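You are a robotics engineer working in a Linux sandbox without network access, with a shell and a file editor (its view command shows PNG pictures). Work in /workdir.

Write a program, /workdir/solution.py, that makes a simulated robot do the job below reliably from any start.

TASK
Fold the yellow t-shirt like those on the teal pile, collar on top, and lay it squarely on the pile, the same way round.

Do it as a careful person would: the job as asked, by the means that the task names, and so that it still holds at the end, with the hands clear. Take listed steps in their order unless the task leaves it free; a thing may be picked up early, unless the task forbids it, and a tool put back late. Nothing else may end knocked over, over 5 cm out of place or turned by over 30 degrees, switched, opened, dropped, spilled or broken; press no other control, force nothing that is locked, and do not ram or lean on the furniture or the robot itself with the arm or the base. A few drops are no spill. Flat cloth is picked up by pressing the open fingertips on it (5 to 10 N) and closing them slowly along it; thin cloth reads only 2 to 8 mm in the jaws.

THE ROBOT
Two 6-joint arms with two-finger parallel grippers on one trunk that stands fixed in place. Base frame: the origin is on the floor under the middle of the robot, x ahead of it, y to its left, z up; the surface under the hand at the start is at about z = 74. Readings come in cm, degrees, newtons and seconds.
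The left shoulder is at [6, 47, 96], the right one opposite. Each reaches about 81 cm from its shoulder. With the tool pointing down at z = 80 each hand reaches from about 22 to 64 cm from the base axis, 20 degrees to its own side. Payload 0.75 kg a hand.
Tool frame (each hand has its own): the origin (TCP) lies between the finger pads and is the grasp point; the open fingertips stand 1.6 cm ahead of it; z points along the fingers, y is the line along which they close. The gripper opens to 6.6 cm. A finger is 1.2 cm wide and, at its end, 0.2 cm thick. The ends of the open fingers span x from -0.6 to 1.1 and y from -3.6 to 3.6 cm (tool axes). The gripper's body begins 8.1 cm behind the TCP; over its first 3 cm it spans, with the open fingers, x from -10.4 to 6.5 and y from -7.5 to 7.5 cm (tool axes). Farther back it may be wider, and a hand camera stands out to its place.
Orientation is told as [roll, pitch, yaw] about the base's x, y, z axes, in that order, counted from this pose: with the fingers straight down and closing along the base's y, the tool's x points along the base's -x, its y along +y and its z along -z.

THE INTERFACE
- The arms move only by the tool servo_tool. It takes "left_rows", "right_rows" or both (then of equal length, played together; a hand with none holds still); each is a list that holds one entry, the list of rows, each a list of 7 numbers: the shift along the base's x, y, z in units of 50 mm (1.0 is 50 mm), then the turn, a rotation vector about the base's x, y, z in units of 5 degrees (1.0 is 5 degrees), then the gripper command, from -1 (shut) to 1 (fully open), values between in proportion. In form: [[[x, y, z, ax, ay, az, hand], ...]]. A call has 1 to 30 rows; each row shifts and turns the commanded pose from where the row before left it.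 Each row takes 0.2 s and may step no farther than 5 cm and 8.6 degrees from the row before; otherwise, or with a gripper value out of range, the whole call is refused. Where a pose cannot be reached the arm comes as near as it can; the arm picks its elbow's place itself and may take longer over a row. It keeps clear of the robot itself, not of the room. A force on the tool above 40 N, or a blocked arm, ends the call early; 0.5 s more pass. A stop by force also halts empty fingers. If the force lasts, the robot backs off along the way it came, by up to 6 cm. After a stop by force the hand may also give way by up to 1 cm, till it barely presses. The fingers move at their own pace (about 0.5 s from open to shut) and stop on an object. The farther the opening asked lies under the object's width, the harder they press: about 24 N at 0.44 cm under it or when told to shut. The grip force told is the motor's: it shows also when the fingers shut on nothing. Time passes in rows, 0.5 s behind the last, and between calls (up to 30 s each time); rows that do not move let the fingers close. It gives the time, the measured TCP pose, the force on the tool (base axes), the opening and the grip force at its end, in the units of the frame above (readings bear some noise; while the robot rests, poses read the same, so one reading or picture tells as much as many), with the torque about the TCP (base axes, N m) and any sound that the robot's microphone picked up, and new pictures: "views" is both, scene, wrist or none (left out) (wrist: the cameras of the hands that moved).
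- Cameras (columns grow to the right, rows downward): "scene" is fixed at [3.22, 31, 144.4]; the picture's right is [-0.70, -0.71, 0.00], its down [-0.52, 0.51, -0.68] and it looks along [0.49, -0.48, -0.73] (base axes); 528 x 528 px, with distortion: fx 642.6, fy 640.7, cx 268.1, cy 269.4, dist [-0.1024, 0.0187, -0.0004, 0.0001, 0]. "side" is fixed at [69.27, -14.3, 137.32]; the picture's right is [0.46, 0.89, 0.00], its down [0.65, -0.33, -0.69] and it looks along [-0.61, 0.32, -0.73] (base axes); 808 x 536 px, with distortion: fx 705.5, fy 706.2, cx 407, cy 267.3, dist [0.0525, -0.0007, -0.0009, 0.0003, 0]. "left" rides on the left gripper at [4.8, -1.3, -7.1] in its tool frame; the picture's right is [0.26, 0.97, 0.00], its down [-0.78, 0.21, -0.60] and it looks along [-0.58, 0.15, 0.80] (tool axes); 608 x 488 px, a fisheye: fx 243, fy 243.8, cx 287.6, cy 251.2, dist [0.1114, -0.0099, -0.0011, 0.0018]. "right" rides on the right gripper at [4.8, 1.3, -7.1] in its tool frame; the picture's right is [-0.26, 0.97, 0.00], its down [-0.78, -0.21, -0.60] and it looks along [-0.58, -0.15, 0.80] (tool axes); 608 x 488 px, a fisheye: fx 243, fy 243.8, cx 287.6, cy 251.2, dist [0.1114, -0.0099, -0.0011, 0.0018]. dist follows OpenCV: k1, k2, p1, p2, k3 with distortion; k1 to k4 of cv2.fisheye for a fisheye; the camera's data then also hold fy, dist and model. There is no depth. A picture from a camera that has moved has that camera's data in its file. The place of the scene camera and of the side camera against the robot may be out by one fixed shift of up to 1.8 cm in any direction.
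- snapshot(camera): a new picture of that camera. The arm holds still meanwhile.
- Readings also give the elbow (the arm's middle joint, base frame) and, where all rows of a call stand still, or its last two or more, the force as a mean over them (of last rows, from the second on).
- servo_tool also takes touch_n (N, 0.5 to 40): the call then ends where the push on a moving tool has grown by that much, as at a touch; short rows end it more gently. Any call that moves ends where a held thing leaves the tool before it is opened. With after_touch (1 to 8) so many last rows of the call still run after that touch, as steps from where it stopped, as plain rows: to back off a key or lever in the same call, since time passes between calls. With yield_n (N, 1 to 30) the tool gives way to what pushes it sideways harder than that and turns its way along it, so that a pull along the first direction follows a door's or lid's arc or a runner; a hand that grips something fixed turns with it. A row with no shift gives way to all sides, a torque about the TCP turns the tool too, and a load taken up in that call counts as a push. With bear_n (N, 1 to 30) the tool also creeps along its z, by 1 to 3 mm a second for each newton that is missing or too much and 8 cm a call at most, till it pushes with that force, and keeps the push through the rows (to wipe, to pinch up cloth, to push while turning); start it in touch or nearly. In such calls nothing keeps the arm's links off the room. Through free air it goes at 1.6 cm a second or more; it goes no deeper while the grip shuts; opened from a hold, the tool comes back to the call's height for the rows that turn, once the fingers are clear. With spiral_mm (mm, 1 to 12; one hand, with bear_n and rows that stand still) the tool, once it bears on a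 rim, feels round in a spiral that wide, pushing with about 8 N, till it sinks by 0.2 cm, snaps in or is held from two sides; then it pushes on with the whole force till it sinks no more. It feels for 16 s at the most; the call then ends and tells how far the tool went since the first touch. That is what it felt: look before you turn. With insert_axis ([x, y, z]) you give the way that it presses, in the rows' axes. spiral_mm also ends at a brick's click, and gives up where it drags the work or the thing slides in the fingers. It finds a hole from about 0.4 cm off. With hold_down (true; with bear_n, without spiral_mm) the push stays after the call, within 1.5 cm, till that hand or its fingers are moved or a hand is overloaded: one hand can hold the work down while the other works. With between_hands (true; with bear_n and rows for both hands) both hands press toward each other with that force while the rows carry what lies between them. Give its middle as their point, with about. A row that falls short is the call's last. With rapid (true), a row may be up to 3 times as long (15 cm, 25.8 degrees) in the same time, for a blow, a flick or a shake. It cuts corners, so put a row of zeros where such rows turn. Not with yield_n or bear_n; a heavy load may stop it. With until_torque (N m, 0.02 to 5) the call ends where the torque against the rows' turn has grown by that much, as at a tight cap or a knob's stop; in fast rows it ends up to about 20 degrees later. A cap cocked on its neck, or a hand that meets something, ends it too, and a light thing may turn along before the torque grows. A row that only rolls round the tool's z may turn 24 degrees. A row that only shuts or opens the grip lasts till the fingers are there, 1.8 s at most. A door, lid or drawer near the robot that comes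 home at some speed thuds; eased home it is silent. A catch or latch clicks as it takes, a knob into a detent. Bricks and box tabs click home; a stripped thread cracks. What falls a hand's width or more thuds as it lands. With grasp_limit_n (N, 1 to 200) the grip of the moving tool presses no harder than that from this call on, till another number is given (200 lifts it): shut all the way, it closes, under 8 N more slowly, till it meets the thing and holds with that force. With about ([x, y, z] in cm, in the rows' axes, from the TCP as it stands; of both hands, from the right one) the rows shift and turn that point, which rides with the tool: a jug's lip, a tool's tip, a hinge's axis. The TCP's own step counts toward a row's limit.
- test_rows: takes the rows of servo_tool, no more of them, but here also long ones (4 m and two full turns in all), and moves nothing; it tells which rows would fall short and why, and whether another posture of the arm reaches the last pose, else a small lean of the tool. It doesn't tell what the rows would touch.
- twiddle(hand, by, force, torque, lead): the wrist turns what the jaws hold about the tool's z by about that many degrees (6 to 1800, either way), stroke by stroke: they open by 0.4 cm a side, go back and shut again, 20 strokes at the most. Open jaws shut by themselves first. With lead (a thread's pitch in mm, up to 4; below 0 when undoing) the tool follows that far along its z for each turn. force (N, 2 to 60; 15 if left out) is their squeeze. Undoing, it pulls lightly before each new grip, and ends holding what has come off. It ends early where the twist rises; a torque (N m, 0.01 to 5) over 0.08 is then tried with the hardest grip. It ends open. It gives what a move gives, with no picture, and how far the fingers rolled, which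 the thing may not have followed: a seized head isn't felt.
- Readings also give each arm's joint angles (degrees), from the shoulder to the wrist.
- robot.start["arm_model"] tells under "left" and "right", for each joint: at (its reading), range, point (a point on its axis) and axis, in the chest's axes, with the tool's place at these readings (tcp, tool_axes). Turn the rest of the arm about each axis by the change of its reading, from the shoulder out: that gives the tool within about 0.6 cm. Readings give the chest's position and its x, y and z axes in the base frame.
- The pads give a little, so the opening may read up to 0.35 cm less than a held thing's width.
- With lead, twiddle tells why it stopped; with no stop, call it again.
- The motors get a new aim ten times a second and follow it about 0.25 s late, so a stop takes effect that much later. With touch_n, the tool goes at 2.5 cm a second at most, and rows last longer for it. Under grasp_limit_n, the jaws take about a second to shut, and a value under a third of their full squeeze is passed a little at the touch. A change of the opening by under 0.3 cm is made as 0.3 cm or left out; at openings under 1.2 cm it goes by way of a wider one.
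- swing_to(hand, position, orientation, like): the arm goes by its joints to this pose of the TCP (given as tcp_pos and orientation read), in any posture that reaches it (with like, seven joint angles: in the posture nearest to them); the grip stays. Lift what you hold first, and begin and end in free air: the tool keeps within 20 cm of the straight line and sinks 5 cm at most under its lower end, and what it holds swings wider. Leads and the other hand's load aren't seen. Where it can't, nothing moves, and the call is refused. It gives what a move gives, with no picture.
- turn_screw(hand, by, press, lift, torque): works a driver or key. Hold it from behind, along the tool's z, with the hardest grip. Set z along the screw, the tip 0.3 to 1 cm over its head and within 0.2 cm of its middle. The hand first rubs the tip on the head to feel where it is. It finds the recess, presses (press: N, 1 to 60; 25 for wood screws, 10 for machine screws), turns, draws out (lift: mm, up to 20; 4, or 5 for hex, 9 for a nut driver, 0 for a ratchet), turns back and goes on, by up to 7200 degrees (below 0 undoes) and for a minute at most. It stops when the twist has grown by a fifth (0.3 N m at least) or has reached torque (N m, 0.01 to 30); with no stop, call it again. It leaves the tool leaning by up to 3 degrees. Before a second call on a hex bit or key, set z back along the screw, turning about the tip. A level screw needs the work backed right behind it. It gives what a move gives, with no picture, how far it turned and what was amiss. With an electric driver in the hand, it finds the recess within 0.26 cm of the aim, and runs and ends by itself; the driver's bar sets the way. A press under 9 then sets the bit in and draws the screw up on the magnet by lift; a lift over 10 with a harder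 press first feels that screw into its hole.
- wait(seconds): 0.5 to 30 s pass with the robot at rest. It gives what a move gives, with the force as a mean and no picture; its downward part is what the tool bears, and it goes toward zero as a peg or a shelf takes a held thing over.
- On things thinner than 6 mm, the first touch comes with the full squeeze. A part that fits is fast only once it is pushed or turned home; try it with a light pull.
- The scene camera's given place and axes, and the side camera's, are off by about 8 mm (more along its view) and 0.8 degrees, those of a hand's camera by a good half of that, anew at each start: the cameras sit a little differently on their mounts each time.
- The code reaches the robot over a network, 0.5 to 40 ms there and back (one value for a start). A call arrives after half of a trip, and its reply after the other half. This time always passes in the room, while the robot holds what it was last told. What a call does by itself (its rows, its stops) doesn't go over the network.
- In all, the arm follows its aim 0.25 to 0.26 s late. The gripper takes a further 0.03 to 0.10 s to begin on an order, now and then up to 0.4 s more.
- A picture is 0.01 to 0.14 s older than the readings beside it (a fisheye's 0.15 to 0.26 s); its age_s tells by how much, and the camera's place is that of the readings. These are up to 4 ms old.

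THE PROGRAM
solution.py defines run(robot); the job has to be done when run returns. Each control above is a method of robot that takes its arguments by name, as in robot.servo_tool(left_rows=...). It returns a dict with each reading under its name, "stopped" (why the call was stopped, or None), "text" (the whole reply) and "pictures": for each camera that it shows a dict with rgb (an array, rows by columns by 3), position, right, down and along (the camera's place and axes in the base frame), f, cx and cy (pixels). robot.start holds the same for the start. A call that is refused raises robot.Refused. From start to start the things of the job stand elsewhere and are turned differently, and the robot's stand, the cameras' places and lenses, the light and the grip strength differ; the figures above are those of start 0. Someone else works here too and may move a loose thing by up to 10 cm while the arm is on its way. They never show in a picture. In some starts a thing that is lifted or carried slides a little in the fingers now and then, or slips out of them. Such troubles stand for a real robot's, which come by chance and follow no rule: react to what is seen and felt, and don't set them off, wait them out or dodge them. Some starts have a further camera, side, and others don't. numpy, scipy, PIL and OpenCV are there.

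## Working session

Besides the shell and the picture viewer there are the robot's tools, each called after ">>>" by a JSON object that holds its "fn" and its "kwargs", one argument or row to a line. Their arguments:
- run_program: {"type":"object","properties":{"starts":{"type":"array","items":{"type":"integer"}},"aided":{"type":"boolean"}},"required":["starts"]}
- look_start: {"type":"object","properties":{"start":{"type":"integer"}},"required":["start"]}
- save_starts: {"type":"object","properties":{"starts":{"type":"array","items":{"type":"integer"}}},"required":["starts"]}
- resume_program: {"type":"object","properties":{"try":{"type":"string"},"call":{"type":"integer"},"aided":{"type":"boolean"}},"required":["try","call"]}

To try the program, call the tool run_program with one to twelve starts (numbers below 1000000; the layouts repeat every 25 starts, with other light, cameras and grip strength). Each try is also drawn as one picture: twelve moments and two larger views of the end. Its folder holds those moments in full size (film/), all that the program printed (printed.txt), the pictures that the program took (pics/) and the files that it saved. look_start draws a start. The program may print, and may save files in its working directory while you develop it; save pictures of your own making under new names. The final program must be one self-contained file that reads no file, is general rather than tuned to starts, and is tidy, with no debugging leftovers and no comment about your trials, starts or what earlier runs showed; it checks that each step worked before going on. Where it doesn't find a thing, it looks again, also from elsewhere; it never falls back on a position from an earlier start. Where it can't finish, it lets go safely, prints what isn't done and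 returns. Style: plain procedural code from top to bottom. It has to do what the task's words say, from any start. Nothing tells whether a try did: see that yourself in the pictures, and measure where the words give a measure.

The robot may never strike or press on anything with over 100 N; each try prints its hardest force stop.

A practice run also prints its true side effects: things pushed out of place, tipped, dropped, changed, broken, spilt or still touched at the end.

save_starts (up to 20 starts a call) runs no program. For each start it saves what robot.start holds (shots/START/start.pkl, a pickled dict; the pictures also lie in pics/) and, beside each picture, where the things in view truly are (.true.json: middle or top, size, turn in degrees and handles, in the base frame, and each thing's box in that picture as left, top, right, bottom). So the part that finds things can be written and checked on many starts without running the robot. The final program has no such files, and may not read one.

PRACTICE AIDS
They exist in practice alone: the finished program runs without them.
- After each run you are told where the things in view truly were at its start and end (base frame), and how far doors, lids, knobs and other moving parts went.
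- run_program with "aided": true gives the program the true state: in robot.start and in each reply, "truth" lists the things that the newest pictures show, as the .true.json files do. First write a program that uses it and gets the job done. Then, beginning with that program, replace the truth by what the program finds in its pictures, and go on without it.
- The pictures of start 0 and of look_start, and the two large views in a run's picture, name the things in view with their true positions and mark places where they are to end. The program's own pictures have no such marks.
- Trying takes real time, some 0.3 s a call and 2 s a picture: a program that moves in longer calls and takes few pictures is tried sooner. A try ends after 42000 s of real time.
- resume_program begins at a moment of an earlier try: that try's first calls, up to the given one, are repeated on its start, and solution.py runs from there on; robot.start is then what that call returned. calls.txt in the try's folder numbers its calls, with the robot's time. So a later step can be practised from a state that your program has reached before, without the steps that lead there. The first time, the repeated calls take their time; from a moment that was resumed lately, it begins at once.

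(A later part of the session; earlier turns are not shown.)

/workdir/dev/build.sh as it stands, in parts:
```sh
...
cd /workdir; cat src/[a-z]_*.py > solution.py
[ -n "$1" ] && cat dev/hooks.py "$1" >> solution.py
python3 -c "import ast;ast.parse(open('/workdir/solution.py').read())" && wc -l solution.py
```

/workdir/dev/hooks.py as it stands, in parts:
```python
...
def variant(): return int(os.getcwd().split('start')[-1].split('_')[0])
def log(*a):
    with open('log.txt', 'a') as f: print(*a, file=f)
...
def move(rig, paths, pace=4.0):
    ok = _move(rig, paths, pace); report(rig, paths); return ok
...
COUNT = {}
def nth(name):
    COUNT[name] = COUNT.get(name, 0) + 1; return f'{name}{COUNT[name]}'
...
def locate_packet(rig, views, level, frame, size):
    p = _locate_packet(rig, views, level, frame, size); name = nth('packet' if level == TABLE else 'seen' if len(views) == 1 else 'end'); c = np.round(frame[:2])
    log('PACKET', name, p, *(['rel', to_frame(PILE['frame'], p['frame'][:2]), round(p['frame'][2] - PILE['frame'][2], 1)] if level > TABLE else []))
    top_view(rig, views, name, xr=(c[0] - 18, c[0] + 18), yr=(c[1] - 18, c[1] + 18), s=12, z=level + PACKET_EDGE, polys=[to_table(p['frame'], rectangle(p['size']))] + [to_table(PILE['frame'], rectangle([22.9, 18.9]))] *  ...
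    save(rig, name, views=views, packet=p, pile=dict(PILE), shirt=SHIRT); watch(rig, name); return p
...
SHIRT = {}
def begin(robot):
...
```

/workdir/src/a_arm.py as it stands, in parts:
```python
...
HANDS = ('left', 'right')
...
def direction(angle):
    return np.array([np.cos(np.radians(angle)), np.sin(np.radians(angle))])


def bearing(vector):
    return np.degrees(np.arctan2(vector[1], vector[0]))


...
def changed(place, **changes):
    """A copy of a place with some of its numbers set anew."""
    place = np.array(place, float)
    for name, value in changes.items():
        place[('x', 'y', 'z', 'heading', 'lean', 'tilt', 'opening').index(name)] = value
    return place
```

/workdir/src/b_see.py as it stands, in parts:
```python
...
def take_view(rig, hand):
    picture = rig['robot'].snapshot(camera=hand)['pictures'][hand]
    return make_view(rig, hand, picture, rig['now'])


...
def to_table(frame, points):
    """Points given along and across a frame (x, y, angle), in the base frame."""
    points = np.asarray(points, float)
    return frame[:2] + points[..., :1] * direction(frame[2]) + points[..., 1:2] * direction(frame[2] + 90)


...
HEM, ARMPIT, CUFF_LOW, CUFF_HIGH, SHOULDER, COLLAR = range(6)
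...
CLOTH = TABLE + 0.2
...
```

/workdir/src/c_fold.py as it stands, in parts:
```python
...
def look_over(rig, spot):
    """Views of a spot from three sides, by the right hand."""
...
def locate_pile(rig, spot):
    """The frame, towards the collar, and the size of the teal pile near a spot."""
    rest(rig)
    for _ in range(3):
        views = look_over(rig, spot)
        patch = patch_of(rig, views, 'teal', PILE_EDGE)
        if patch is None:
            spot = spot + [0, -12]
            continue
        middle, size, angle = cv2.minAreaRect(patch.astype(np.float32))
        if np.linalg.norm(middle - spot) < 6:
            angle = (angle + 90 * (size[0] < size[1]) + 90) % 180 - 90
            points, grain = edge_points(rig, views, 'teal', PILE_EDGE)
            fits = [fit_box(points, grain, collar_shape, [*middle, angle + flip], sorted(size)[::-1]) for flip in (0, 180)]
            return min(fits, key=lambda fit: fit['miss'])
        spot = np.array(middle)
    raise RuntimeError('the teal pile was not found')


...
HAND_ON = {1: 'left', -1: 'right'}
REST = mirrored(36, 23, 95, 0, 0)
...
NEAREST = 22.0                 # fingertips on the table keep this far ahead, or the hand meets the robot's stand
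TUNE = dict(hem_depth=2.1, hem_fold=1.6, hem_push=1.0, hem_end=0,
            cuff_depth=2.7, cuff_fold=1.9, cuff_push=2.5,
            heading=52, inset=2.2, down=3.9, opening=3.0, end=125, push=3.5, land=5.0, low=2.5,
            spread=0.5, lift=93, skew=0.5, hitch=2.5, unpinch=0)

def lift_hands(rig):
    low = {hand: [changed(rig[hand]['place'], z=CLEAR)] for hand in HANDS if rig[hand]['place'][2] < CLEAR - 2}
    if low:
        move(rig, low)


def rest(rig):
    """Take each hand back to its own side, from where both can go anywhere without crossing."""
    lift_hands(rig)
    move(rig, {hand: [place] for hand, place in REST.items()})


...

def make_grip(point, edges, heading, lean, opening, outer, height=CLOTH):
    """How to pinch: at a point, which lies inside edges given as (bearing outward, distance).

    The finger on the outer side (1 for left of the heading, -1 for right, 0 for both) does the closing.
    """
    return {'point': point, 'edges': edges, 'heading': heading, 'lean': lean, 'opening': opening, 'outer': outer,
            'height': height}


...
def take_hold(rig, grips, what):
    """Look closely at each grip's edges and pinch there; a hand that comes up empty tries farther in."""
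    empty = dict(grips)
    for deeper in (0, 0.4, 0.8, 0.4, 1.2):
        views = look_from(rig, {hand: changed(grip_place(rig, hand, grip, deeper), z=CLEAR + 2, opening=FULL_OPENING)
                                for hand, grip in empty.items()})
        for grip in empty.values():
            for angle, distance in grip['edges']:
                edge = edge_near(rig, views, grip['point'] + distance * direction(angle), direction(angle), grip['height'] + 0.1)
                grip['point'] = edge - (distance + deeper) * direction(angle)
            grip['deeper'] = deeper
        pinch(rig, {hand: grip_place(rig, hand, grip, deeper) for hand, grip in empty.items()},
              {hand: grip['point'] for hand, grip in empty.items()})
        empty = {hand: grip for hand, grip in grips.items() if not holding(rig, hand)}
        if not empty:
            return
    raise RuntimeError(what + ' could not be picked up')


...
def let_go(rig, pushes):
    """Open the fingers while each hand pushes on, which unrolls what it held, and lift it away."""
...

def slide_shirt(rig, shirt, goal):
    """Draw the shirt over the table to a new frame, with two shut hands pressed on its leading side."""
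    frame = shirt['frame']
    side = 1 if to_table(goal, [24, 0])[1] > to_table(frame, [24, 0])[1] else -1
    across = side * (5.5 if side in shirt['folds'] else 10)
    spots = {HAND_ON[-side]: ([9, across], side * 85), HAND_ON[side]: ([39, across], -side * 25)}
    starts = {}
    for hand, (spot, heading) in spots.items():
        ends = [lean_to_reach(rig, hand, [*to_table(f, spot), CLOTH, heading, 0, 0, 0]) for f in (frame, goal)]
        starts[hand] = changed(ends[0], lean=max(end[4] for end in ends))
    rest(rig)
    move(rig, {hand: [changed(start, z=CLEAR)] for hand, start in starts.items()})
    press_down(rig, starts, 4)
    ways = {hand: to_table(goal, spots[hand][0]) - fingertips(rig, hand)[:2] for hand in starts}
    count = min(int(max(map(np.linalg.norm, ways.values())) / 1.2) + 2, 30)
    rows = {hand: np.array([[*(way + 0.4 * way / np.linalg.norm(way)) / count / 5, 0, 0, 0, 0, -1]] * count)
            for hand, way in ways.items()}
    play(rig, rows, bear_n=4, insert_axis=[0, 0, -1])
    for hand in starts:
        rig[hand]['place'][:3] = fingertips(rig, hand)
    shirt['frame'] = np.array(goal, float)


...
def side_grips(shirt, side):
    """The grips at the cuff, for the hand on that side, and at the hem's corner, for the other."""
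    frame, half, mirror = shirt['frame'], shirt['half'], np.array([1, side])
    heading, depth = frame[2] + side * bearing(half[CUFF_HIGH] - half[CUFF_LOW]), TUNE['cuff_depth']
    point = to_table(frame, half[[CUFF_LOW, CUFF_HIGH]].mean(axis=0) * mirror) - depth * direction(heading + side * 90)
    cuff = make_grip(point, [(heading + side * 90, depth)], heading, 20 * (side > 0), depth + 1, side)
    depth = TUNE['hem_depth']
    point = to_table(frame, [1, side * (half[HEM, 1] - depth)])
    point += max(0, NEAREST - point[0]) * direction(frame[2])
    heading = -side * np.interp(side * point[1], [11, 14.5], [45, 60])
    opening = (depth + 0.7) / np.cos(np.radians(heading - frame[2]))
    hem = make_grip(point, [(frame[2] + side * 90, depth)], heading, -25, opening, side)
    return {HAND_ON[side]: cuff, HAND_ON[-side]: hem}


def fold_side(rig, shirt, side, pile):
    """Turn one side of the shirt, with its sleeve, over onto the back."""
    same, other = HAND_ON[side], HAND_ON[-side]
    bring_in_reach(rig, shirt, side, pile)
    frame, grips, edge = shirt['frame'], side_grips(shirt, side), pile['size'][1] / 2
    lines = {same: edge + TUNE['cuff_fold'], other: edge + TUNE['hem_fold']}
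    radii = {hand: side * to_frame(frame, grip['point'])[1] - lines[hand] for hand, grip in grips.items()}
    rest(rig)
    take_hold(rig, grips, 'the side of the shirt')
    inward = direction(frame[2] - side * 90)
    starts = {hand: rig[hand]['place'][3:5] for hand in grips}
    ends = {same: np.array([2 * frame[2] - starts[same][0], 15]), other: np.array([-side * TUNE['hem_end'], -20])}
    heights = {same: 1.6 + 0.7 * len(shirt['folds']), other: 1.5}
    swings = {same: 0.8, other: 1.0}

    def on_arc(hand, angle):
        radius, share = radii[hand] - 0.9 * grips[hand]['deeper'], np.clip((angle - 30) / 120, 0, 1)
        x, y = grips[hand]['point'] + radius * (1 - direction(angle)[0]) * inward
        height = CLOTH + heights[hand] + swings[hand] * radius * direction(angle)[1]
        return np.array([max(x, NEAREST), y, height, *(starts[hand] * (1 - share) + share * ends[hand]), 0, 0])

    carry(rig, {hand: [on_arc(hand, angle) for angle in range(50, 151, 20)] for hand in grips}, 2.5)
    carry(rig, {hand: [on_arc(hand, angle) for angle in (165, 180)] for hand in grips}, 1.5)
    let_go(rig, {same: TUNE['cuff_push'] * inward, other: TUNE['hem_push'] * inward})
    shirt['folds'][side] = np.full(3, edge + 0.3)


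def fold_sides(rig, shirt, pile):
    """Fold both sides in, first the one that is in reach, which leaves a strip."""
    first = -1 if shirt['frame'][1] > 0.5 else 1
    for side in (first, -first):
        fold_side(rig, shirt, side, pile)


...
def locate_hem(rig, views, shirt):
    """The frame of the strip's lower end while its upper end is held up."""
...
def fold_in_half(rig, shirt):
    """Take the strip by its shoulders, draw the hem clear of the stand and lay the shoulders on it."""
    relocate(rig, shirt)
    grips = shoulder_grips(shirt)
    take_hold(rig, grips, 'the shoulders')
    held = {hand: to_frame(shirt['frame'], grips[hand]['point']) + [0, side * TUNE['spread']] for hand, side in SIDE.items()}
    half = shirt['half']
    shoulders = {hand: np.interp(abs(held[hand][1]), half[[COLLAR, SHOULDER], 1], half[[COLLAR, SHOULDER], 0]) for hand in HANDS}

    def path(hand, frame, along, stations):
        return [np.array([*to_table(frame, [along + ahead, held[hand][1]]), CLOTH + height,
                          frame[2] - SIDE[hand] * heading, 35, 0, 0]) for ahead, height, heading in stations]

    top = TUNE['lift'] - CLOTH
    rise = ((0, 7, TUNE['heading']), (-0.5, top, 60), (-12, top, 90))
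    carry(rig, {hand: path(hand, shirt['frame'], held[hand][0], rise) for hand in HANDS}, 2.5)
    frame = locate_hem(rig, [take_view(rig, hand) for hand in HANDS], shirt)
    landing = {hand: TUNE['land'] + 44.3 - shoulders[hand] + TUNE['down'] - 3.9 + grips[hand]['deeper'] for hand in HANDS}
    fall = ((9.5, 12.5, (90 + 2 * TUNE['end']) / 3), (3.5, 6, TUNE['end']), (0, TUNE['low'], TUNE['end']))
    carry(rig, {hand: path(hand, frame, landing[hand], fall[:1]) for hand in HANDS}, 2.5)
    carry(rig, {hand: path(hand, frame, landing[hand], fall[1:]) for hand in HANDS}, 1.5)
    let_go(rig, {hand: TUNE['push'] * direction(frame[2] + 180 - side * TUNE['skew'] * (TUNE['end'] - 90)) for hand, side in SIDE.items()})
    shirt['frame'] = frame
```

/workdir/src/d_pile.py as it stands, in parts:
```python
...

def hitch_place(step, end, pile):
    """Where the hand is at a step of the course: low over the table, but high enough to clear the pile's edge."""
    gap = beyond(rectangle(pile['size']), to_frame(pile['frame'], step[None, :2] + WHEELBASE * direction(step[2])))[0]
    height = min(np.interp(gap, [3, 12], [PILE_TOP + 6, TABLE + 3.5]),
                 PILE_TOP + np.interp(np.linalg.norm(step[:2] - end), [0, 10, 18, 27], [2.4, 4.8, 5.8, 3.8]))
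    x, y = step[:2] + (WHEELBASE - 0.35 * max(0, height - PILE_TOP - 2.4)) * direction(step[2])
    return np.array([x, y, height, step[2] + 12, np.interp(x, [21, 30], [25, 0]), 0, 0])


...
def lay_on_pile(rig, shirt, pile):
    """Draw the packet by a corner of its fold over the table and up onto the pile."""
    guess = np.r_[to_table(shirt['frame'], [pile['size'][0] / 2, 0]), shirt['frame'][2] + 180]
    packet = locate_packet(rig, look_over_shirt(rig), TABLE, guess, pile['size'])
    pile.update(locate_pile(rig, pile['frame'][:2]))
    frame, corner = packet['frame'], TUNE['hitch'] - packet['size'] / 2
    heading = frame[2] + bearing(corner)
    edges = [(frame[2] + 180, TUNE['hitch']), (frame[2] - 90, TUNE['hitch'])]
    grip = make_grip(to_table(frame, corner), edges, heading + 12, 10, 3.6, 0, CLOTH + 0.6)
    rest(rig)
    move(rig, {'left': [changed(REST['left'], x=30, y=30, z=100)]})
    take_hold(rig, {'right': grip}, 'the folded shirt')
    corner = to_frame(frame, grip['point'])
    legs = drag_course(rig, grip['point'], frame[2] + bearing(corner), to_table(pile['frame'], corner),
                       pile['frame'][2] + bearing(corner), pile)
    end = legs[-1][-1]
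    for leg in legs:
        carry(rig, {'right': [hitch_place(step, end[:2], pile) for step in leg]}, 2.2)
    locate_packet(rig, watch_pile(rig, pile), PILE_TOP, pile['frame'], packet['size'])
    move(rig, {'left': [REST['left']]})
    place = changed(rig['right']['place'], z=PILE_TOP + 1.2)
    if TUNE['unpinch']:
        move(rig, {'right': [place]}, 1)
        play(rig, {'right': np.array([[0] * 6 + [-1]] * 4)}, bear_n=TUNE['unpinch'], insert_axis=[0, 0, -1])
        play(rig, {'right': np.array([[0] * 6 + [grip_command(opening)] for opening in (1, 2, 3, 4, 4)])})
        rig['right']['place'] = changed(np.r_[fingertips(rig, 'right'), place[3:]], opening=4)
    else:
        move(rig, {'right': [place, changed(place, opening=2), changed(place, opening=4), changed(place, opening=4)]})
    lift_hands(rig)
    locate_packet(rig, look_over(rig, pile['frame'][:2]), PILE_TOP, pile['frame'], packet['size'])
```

```bash
cd /workdir && python3 - <<'EOF'
c=open('src/c_fold.py').read()
i=c.index('TUNE = dict('); j=c.index('def lift_hands')
c=c[:i]+'''TUNE = dict(hem_depth=2.2, hem_fold=1.6, hem_push=1.0, hem_end=0, hem_follow=1.4, hem_land=1.4,
            cuff_depth=2.6, cuff_fold=2.1, cuff_push=2.5, cuff_share=0.6, cuff_down=0.5,
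            heading=45, inset=2.3, down=3.2, opening=4.3, end=120, push=3.0, over=0.6, low=2.5,
            spread=0.5, peel=0, skew=0.5, hitch=2.5, hitch_inset=2.0, hitch_opening=3.8, hitch_turn=0, hitch_push=2.0)


'''+c[j:]
c=c.replace('''def make_grip(point, edges, heading, lean, opening, outer, height=CLOTH):''','''def make_grip(point, edges, heading, lean, opening, outer, height=CLOTH, follow=(0, 0)):''')
c=c.replace("""            'height': height}""","""            'height': height, 'follow': np.array(follow)}""")
c=c.replace("{hand: grip['point'] for hand, grip in empty.items()})","{hand: grip['point'] + grip['follow'] for hand, grip in empty.items()})")
c=c.replace("""    across = side * (5.5 if side in shirt['folds'] else 10)
    spots = {HAND_ON[-side]: ([9, across], side * 85), HAND_ON[side]: ([39, across], -side * 25)}""","""    folded = side in shirt['folds']
    spots = {HAND_ON[-side]: ([9, side * (5.5 if folded else 10)], side * 85),
             HAND_ON[side]: ([39, side * 5.5] if folded else [36, side * 15], -side * 25)}""")
c=c.replace("""    point = to_table(frame, half[[CUFF_LOW, CUFF_HIGH]].mean(axis=0) * mirror) - depth * direction(heading + side * 90)
""","""    point = to_table(frame, [1 - TUNE['cuff_share'], TUNE['cuff_share']] @ half[[CUFF_LOW, CUFF_HIGH]] * mirror) - depth * direction(heading + side * 90)
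""")
c=c.replace("heading, -25, opening, side)","heading, -25, opening, side, follow=TUNE['hem_follow'] * direction(frame[2]))")
c=c.replace("""    swings = {same: 0.8, other: 1.0}
""","""    swings = {same: 0.8, other: 1.0}
    slack = {same: -TUNE['cuff_down'], other: TUNE['hem_land']}
""")
c=c.replace("radius * (1 - direction(angle)[0]) * inward\n","radius * (1 - direction(angle)[0]) * inward + slack[hand] * direction(frame[2])\n")
i=c.index("    top = TUNE['lift'] - CLOTH"); j=c.index("    carry(rig, {hand: path(hand, frame, landing[hand], fall[:1])")
c=c[:i]+'''    rise = ((0, 7, TUNE['heading']), (-0.5, 18.8, 60), (-12, 18.8, 90))
    fall = ((9.5, 12.5, (90 + 2 * TUNE['end']) / 3), (3.5, 6, TUNE['end']), (0, TUNE['low'], TUNE['end']))
    if TUNE['peel']:
        rise = ((-2, 5, TUNE['heading']), (-8, TUNE['peel'], 65), (-20, TUNE['peel'], 90))
        fall = ((9.5, TUNE['peel'] - 1, TUNE['end']), (3.5, 5, TUNE['end']), (0, TUNE['low'], TUNE['end']))
    carry(rig, {hand: path(hand, shirt['frame'], held[hand][0], rise) for hand in HANDS}, 2.5)
    frame = locate_hem(rig, [take_view(rig, hand) for hand in HANDS], shirt)
    landing = {hand: 46 - shoulders[hand] + TUNE['down'] + grips[hand]['deeper'] - TUNE['over'] for hand in HANDS}
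'''+c[j:]
open('src/c_fold.py','w').write(c)
d=open('src/d_pile.py').read()
d=d.replace("def hitch_place(step, end, pile):","def hitch_place(step, end, pile, twist):").replace("step[2] + 12, np.interp(x, [21, 30], [25, 0]), 0, 0])","step[2] + twist, 0, 0, 0])")
i=d.index("    frame, corner = packet['frame']"); j=d.index("    rest(rig)\n    move(rig, {'left': [changed(REST")
d=d[:i]+'''    frame = packet['frame']
    corner = [TUNE['hitch'], TUNE['hitch_inset']] - np.minimum(packet['size'], [30, 20]) / 2
    edges = [(frame[2] + 180, TUNE['hitch']), (frame[2] - 90, TUNE['hitch_inset']), (frame[2] + 180, TUNE['hitch'])]
    grip = make_grip(to_table(frame, corner), edges, frame[2] - 90 + TUNE['hitch_turn'], 10, TUNE['hitch_opening'], -1, CLOTH + 0.6)
'''+d[j:]
d=d.replace("""    for leg in legs:
        carry(rig, {'right': [hitch_place(step, end[:2], pile) for step in leg]}, 2.2)""","""    twist = grip['heading'] - frame[2] - bearing(corner)
    rig['right']['place'][3] = (rig['right']['place'][3] + 180) % 360 - 180
    for leg in legs:
        carry(rig, {'right': [hitch_place(step, end[:2], pile, twist) for step in leg]}, 2.2)""")
i=d.index("    if TUNE['unpinch']:"); j=d.index("    lift_hands(rig)\n    locate_packet(rig, look_over(")
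d=d[:i]+'''    move(rig, {'right': [place]}, 1.5)
    let_go(rig, {'right': TUNE['hitch_push'] * direction(pile['frame'][2] + 180)})
'''+d[j:]
open('src/d_pile.py','w').write(d)
h=open('dev/hooks.py').read()
h=h.replace("def slide_shirt(rig, shirt, goal):\n    log(","""def peek(rig, tag, hands=()):
    for cam in ('side', 'scene', *hands):
        try: im = rig['robot'].snapshot(camera=cam)['pictures'][cam]['rgb']
        except rig['robot'].Refused: continue
        cv2.imwrite(f'peek_{tag}_{cam}.jpg', np.ascontiguousarray(im[..., ::-1]))
def carry(rig, paths, pace):
    late = len(SHIRT['folds']) == 2
    if late and (len(paths) == 2 and 'half' not in COUNT or len(paths) == 1 and 'drag' not in COUNT): peek(rig, 'half0' if len(paths) == 2 else 'drag0', paths)
    _carry(rig, paths, pace)
    if late: peek(rig, nth('half' if len(paths) == 2 else 'drag'), paths if len(paths) == 2 else ())
def slide_shirt(rig, shirt, goal):
    log(""")
open('dev/hooks.py','w').write(h)
EOF
cat > dev/e14.py <<'EOF'
def side(*a): return dict(zip(('hem_follow', 'hem_land', 'cuff_share', 'cuff_down', 'cuff_fold'), a))
def sh(*a): return dict(zip(('heading', 'inset', 'down', 'opening', 'end', 'push'), a))
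V = {4: dict(**side(1.4, 1.4, .5, 0, 1.9), **sh(45, 2.3, 3.2, 4.3, 120, 3.0)),
     20: dict(**side(2.2, 2.2, .5, 0, 1.9), **sh(30, 2.4, 3.3, 3.8, 110, 3.0), hitch_turn=20),
     21: dict(**side(1.4, 1.4, .62, 1.0, 2.3), **sh(75, 1.3, 2.8, 3.9, 125, 3.0), hitch=3.0, hitch_opening=4.3),
     18: dict(**side(2.2, 1.4, .62, 0, 2.3), **sh(45, 1.9, 2.7, 3.7, 120, 2.5), hitch_push=1),
     3: dict(**side(0, 1.4, .62, 1.5, 2.3), **sh(30, 2.4, 3.0, 3.8, 70, 3.0), hitch=2.0, hitch_opening=3.5),
     1: dict(**side(1.4, 2.2, .7, 0.5, 2.5), **sh(45, 2.3, 3.2, 4.3, 120, 3.0), peel=9, hitch_turn=35),
     15: dict(**side(2.2, 2.2, .6, 1.0, 2.1), **sh(62, 1.6, 2.8, 4.0, 125, 3.0), peel=9),
     19: dict(**side(1.4, 1.4, .6, 0.5, 2.1), **sh(45, 2.3, 3.2, 4.3, 90, 3.5), hitch_push=3)}
def run(robot):
    TUNE.update(V.get(variant(), {}))
    rig, shirt, pile = begin(robot)
    try:
        fold_sides(rig, shirt, pile)
        fold_in_half(rig, shirt)
        lay_on_pile(rig, shirt, pile)
    except RuntimeError as e: log('TROUBLE', e); lift_hands(rig); return
    rest(rig)
EOF
dev/build.sh dev/e14.py && python3 dev/t15.py | head -3; cat > dev/rep.sh <<'EOF'
#!/bin/bash
# rep.sh run starts... : short log + montages /tmp/strips.png /tmp/packets.png
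cd /workdir; r=$1; shift
for s in "$@"; do echo "== $s $(grep -E '^HELD' runs/${r}_start$s/log.txt | sed -E "s/, \[[^]]*\]\)//g; s/HELD |'|\(|eft|ight|: //g" | tr '\n' ' ')"; grep -E "TROUBLE|PACKET|stopped in|out of reach|leant" runs/${r}_start$s/log.txt | sed -E "s/array|np.float64|'|[{}()]//g; s/(miss: [0-9]\.[0-9]{2})[0-9]*/\1/; s/ +/ /g" | cut -c1-150 | uniq | head -9; done
python3 - "$r" "$@" <<'PY'
import sys, cv2, numpy as np, glob
r=sys.argv[1]; S=sys.argv[2:]; n=len(S); w=min(1600//n,330)
def row(name,h):
    out=[]
    for s in S:
        f=sorted(glob.glob(f'runs/{r}_start{s}/{name}'))
        im=cv2.imread(f[0 if 'top2' in name else -1]) if f else None
        im=np.zeros((h,w,3),np.uint8) if im is None else cv2.resize(im[24:630,24:432] if 'top2' in name else im[18:-18,18:-18],(w,h),interpolation=cv2.INTER_AREA)
        cv2.putText(im,s,(3,h-6),0,.6,(0,0,255),2); out.append(im)
    return np.hstack(out)
cv2.imwrite('/tmp/rep.png',np.vstack([row('top2_*.png',int(w*606/408)),row('packet*.png',w),row('end*.png',w)]))
PY
EOF
chmod +x dev/rep.sh
```

```text
1006 solution.py
0 [19.   4.   0.3] - [ 23. -12.  45. -25.] [20.5 -3.8  0. ] [ 23.  12. -45. -26.] first -16 pivot 20 run 30
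1 [19.5 11.8 -3.8] [20.5  7.3  0. ] [ 23.  -9.  45. -25.] [20.5 -3.8  0. ] [ 23.  12. -45. -26.] first 33 pivot 75 run 30
2 [19.2  6.5 -3.6] - [ 24. -10.  45. -25.] [20.5 -3.8  0. ] [ 23.  12. -45. -26.] first -16 pivot 45 run 28
```

>>> {"fn": "run_program", "kwargs": {
  "starts": [4,20,21,18,3,1,15,19],
  "aided": true
}}

```text
start 4: the program ran to its end; ended at 186 s after 170 calls; force stops 0; side effects: none; picture: runs/024_start4/film.png
truly, at the start (base frame, cm): yellow t-shirt middle [42.1, 5.8, 74.2], its own corners (two of the hem, then the upper outer ends) [[18.8, -10.7, 74.2], [19.1, 22.6, 74.2], [53.8, 30.9, 74.3], [53.4, -19.5, 74.3]], the middle of its top edge [62.4, 5.6, 74.2], 100% lying open; folded teal t-shirt middle [35.4, -31.5, 77.1], turned -99.0 degrees; folded teal t-shirt middle [36.3, -33.0, 75.0], turned -101.0 degrees
truly, at the end (base frame, cm): yellow t-shirt middle [33.9, -31.2, 79.0], its own corners (two of the hem, then the upper outer ends) [[44.4, -24.4, 76.1], [46.1, -31.6, 77.4], [33.8, -37.2, 79.0], [31.2, -26.1, 76.6]], the middle of its top edge [41.8, -30.7, 78.3], 27% lying open; folded teal t-shirt middle [35.9, -34.7, 75.0], turned -104.0 degrees; folded teal t-shirt middle [33.1, -39.1, 77.1], turned -123.0 degrees

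start 20: the program ran to its end; ended at 199 s after 177 calls; force stops 0; side effects: none; picture: runs/024_start20/film.png
truly, at the start (base frame, cm): yellow t-shirt middle [43.5, 4.5, 74.2], its own corners (two of the hem, then the upper outer ends) [[20.2, -11.9, 74.2], [20.5, 21.4, 74.2], [55.3, 29.6, 74.3], [54.7, -20.9, 74.3]], the middle of its top edge [63.8, 4.3, 74.2], 100% lying open
truly, at the end (base frame, cm): yellow t-shirt middle [49.5, -39.8, 79.6], its own corners (two of the hem, then the upper outer ends) [[54.4, -28.2, 79.9], [61.1, -34.6, 79.3], [52.9, -48.1, 79.1], [47.0, -36.4, 79.1]], the middle of its top edge [57.7, -36.2, 79.1], 29% lying open; folded teal t-shirt middle [50.8, -39.5, 77.1], turned -69.0 degrees; folded teal t-shirt middle [52.1, -39.7, 75.0], turned -71.0 degrees

start 21: the program ran to its end; ended at 207 s after 184 calls; force stops 0; side effects: none; picture: runs/024_start21/film.png
truly, at the start (base frame, cm): yellow t-shirt middle [43.9, 4.4, 74.2], its own corners (two of the hem, then the upper outer ends) [[19.0, -9.5, 74.2], [22.8, 23.6, 74.2], [58.2, 28.2, 74.3], [52.4, -22.0, 74.3]], the middle of its top edge [64.1, 2.1, 74.2], 100% lying open; folded teal t-shirt middle [35.8, -42.1, 77.1], turned -80.0 degrees; folded teal t-shirt middle [37.2, -42.0, 75.0], turned -82.0 degrees
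truly, at the end (base frame, cm): yellow t-shirt middle [33.4, -40.3, 79.1], its own corners (two of the hem, then the upper outer ends) [[40.5, -28.8, 77.5], [44.7, -36.0, 78.9], [37.6, -44.9, 79.0], [28.0, -30.8, 75.9]], the middle of its top edge [42.2, -38.4, 79.2], 31% lying open; folded teal t-shirt middle [35.8, -42.1, 77.1], turned -80.0 degrees; folded teal t-shirt middle [37.2, -42.0, 75.0], turned -82.0 degrees

start 18: the program ran to its end; ended at 222 s after 191 calls; force stops 0; side effects: none; picture: runs/024_start18/film.png
truly, at the start (base frame, cm): yellow t-shirt middle [45.0, 8.8, 74.2], its own corners (two of the hem, then the upper outer ends) [[19.9, -4.8, 74.2], [24.2, 28.3, 74.2], [59.6, 32.4, 74.3], [53.2, -17.7, 74.3]], the middle of its top edge [65.1, 6.2, 74.2], 100% lying open; folded teal t-shirt middle [46.6, -31.8, 77.1], turned -108.0 degrees; folded teal t-shirt middle [47.2, -32.7, 75.0], turned -110.0 degrees
truly, at the end (base frame, cm): yellow t-shirt middle [44.4, -34.5, 79.6], its own corners (two of the hem, then the upper outer ends) [[55.5, -32.2, 78.8], [54.5, -40.7, 79.4], [46.6, -35.8, 79.3], [40.0, -21.5, 76.7]], the middle of its top edge [53.6, -34.3, 79.9], 29% lying open; folded teal t-shirt middle [46.9, -33.4, 77.1], turned -115.0 degrees; folded teal t-shirt middle [47.2, -32.8, 75.0], turned -110.0 degrees

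start 3: the program ran to its end; ended at 51 s after 45 calls; force stops 0; side effects: child tee is still touched; picture: runs/024_start3/film.png
truly, at the start (base frame, cm): yellow t-shirt middle [42.7, 1.3, 74.2], its own corners (two of the hem, then the upper outer ends) [[19.2, -14.9, 74.2], [19.9, 18.4, 74.2], [54.7, 26.3, 74.3], [53.7, -24.2, 74.3]], the middle of its top edge [63.0, 0.9, 74.2], 100% lying open; folded teal t-shirt middle [42.5, -36.6, 77.1], turned -91.0 degrees; folded teal t-shirt middle [43.6, -37.5, 75.0], turned -94.0 degrees
truly, at the end (base frame, cm): yellow t-shirt middle [41.8, 3.0, 75.2], its own corners (two of the hem, then the upper outer ends) [[20.4, -3.7, 76.7], [19.5, 17.5, 74.2], [54.8, 24.6, 74.2], [50.7, 1.5, 83.3]], the middle of its top edge [61.5, -1.2, 74.2], 78% lying open; folded teal t-shirt middle [42.5, -36.6, 77.1], turned -91.0 degrees; folded teal t-shirt middle [43.6, -37.5, 75.0], turned -94.0 degrees

start 1: the program ran to its end; ended at 230 s after 198 calls; force stops 0; side effects: none; picture: runs/024_start1/film.png
truly, at the start (base frame, cm): yellow t-shirt middle [42.6, 10.3, 74.2], its own corners (two of the hem, then the upper outer ends) [[18.4, -4.8, 74.2], [20.6, 28.4, 74.2], [55.7, 34.7, 74.3], [52.4, -15.7, 74.3]], the middle of its top edge [62.8, 8.9, 74.2], 100% lying open; folded teal t-shirt middle [49.2, -30.9, 77.1], turned -86.0 degrees; folded teal t-shirt middle [50.6, -31.5, 75.0], turned -89.0 degrees
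truly, at the end (base frame, cm): yellow t-shirt middle [48.9, -31.2, 79.1], its own corners (two of the hem, then the upper outer ends) [[57.6, -16.8, 77.0], [63.7, -34.4, 79.3], [49.1, -29.8, 78.6], [49.6, -35.4, 79.9]], the middle of its top edge [56.0, -35.0, 80.7], 32% lying open; folded teal t-shirt middle [49.2, -31.0, 77.1], turned -86.0 degrees; folded teal t-shirt middle [50.6, -31.5, 75.0], turned -89.0 degrees

start 15: the program ran to its end; ended at 114 s after 92 calls; force stops 0; side effects: child tee is still touched; picture: runs/024_start15/film.png
truly, at the start (base frame, cm): yellow t-shirt middle [42.1, -0.4, 74.2], its own corners (two of the hem, then the upper outer ends) [[20.0, -18.4, 74.2], [18.0, 14.9, 74.2], [52.1, 25.5, 74.3], [55.1, -24.9, 74.3]], the middle of its top edge [62.4, 0.8, 74.2], 100% lying open; folded teal t-shirt middle [36.6, -46.7, 77.1], turned -110.0 degrees; folded teal t-shirt middle [37.2, -47.5, 75.0], turned -112.0 degrees
truly, at the end (base frame, cm): yellow t-shirt middle [42.4, 4.3, 76.2], its own corners (two of the hem, then the upper outer ends) [[21.4, -2.0, 86.1], [22.3, 6.3, 75.2], [51.3, 0.3, 76.6], [52.8, 5.6, 83.2]], the middle of its top edge [62.5, 4.3, 74.2], 52% lying open

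start 19: the program ran to its end; ended at 205 s after 184 calls; force stops 0; side effects: none; picture: runs/024_start19/film.png
truly, at the start (base frame, cm): yellow t-shirt middle [43.1, 13.5, 74.2], its own corners (two of the hem, then the upper outer ends) [[21.9, -5.6, 74.2], [18.3, 27.5, 74.2], [51.7, 39.8, 74.3], [57.3, -10.4, 74.3]], the middle of its top edge [63.3, 15.7, 74.2], 100% lying open; folded teal t-shirt middle [35.7, -31.8, 77.1], turned -55.0 degrees; folded teal t-shirt middle [36.9, -32.2, 75.0], turned -58.0 degrees
truly, at the end (base frame, cm): yellow t-shirt middle [32.7, -31.2, 80.0], its own corners (two of the hem, then the upper outer ends) [[25.7, -18.3, 77.5], [39.0, -23.9, 79.2], [33.0, -31.6, 81.4], [29.5, -31.4, 80.5]], the middle of its top edge [33.7, -23.1, 79.7], 20% lying open; folded teal t-shirt middle [35.7, -31.8, 77.1], turned -55.0 degrees; folded teal t-shirt middle [36.9, -32.2, 75.0], turned -58.0 degrees
```

```bash
cd /workdir; dev/rep.sh 024 4 20 21 18 1 19; for s in 3 15; do echo == $s; tail -9 runs/024_start$s/log.txt | cut -c1-200; done
```

```text
== 4 {r0.31, l0.23} {l0.31, r0.2} {l0.16, r0.31} {r0.31} 
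PACKET packet1 frame: [ 38.66, -4.1 , 172.84], size: [21.8 , 22.66], miss: 2.10
PACKET seen1 frame: [ 35.93, -30.32, -2.91], size: [15.54, 24.01], miss: 2.19 rel [-0.09 0.78] 5.4
PACKET end1 frame: [ 35.18, -31.06, -15.72], size: [17.84, 20.75], miss: 2.38 rel [-0.73 -0.06] -7.4
== 20 {r0.41, l0.22} {l0.3, r0.18} {l0.22, r0.3} {r0.0} {r0.18} 
PACKET packet1 frame: [ 40.23, -5.4 , 173.27], size: [21.85, 21.71], miss: 2.43
PACKET seen1 frame: [ 53.75, -43.9 , 27.79], size: [21.85, 15.08], miss: 2.32 rel [ 1.17 -5.08] 5.5
PACKET end1 frame: [ 50.78, -39.46, 33.13], size: [22.15, 19.82], miss: 1.67 rel [0.1 0.16] 10.8
== 21 {r0.3, l0.28} {l0.32, r0.18} {l0.0, r0.23} {l0.0} {l0.37} {r0.39} 
PACKET packet1 frame: [ 39.9 , -2.94, 173.69], size: [22.08, 22.37], miss: 1.83
PACKET seen1 frame: [ 34.53, -39.95, 23.37], size: [22.19, 24.71], miss: 1.74 rel [-1.09 2.57] 12.1
PACKET end1 frame: [ 35.21, -40.49, 24.35], size: [22.41, 20.52], miss: 1.62 rel [-0.52 1.91] 13.1
== 18 {r0.33, l0.24} {l0.29, r0.15} {l0.0, r0.18} {l0.31} {r0.66} 
PACKET packet1 frame: [ 39.64, -4.47, 178.9 ], size: [21.77, 25.26], miss: 1.27
PACKET seen1 frame: [ 45.88, -33.78, -12.42], size: [18.01, 21.2 ], miss: 2.46 rel [-0.37 -1.83] 4.6
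PACKET end1 frame: [ 46.36, -34.22, -13.35], size: [20.64, 20.73], miss: 1.63 rel [ 0.22 -2.11] 3.7
== 1 {r0.22, l0.26} {l0.3, r0.18} {l0.33, r0.3} {r0.0} {r0.0} {r0.37} 
PACKET packet1 frame: [ 29.43, -1.5 , 183.51], size: [22.7 , 21.25], miss: 1.51
PACKET seen1 frame: [ 50.82, -29.25, 20.62], size: [20.4 , 22.26], miss: 1.92 rel [1.49 1.78] 17.0
PACKET end1 frame: [ 50.54, -30.44, 11.09], size: [21.75, 20.29], miss: 1.66 rel [1.13 0.61] 7.4
== 19 {r0.46, l0.32} {l0.32, r0.18} {l0.28, r0.21} {r0.37} 
PACKET packet1 frame: [ 39.85, -3.52, 182.42], size: [20.85, 21.36], miss: 1.13
PACKET seen1 frame: [ 35.26, -28.36, 21.51], size: [15.18, 23.56], miss: 2.23 rel [0.63 3.34] -13.4
PACKET end1 frame: [ 35.06, -30.31, 17.41], size: [14.93, 25.03], miss: 2.58 rel [-0.65 1.86] -17.5
== 3
#41 t=43.8 real=163 l [ 22.5 -13.1  77.5  52.1 -32.    0.    0. ] d=[-0.8  1.1 -1.8] F=[2.7, -5.8, -3.5] o=0.25 g=24.8 
HELD {'right': (0.32, [50.5, -20.8]), 'left': (0.25, [22.0, -12.7])}
#42 t=47.0 real=229 r [49.4 -0.9 80.1 30.8 15.   0.   0. ] d=[0.4 0.1 0.3] F=[1.1, -0.2, 1.3] o=0.32 g=24.2 
#42 t=47.0 real=229 l [ 23.6  -5.5  77.6   0.  -20.    0.    0. ] d=[-0.1 -0.2  0.9] F=[0.2, -0.9, 1.4] o=0.25 g=23.8 
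#43 t=48.3 real=253 r [49.5  0.6 75.8 30.8 15.   0.   0. ] d=[-0.2 -0.3 -0.4] F=[0.6, 0.9, 1.6] o=0.32 g=24.0 
#43 t=48.3 real=253 l [ 23.6  -5.   75.7   0.  -20.    0.    0. ] d=[-0.  -0.   0.1] F=[-0.2, -2.9, 2.8] o=0.25 g=23.6 
TROUBLE the arms were in each other's way
#45 t=51.0 real=301 l [ 23.6  -5.   87.    0.  -20.    0.    0. ] d=[-0.2  0.1 -0.4] F=[-0.4, 0.5, -2.7] o=0.0 g=19.0 
#45 t=51.0 real=301 r [49.5  0.6 87.  30.8 15.   0.   0. ] d=[-0.8 -0.9 -3.3] F=[7.0, 8.1, -1.3] o=0.25 g=24.1 
== 15
#88 t=106.5 real=592 l [ 24.2 -11.3  77.5  45.  -25.    0.    0. ] d=[ 0.4  1.2 -1.2] F=[-0.4, 0.5, -2.2] o=0.3 g=4.5 
HELD {'right': (0.27, [52.4, -18.0]), 'left': (0.3, [24.2, -10.4])}
#89 t=109.7 real=646 r [51.6  2.  80.8 31.8 15.   0.   0. ] d=[-0.2  0.1 -0.3] F=[2.4, 2.8, 1.2] o=0.27 g=9.2 
#89 t=109.7 real=646 l [ 24.2  -3.3  77.6   0.  -20.    0.    0. ] d=[0.1 0.1 0.6] F=[-0.1, 1.7, 1.7] o=0.3 g=4.7 
#90 t=111.0 real=669 r [51.6  3.5 76.5 31.8 15.   0.   0. ] d=[-0.  -0.3  0.2] F=[-4.8, -6.1, 1.1] o=0.27 g=8.6 
#90 t=111.0 real=669 l [ 24.2  -2.7  75.7   0.  -20.    0.    0. ] d=[-0.  -0.1  0.1] F=[1.0, -0.9, 1.5] o=0.3 g=4.4 
TROUBLE the arms were in each other's way
#92 t=113.9 real=717 l [ 24.2  -2.7  87.    0.  -20.    0.    0. ] d=[ 0.1  0.3 -1. ] F=[-1.4, 0.6, -3.5] o=0.23 g=33.3 
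#92 t=113.9 real=717 r [51.6  3.5 87.  31.8 15.   0.   0. ] d=[-0.2 -0.2 -2.9] F=[2.9, 3.8, -1.2] o=0.19 g=32.6 
```

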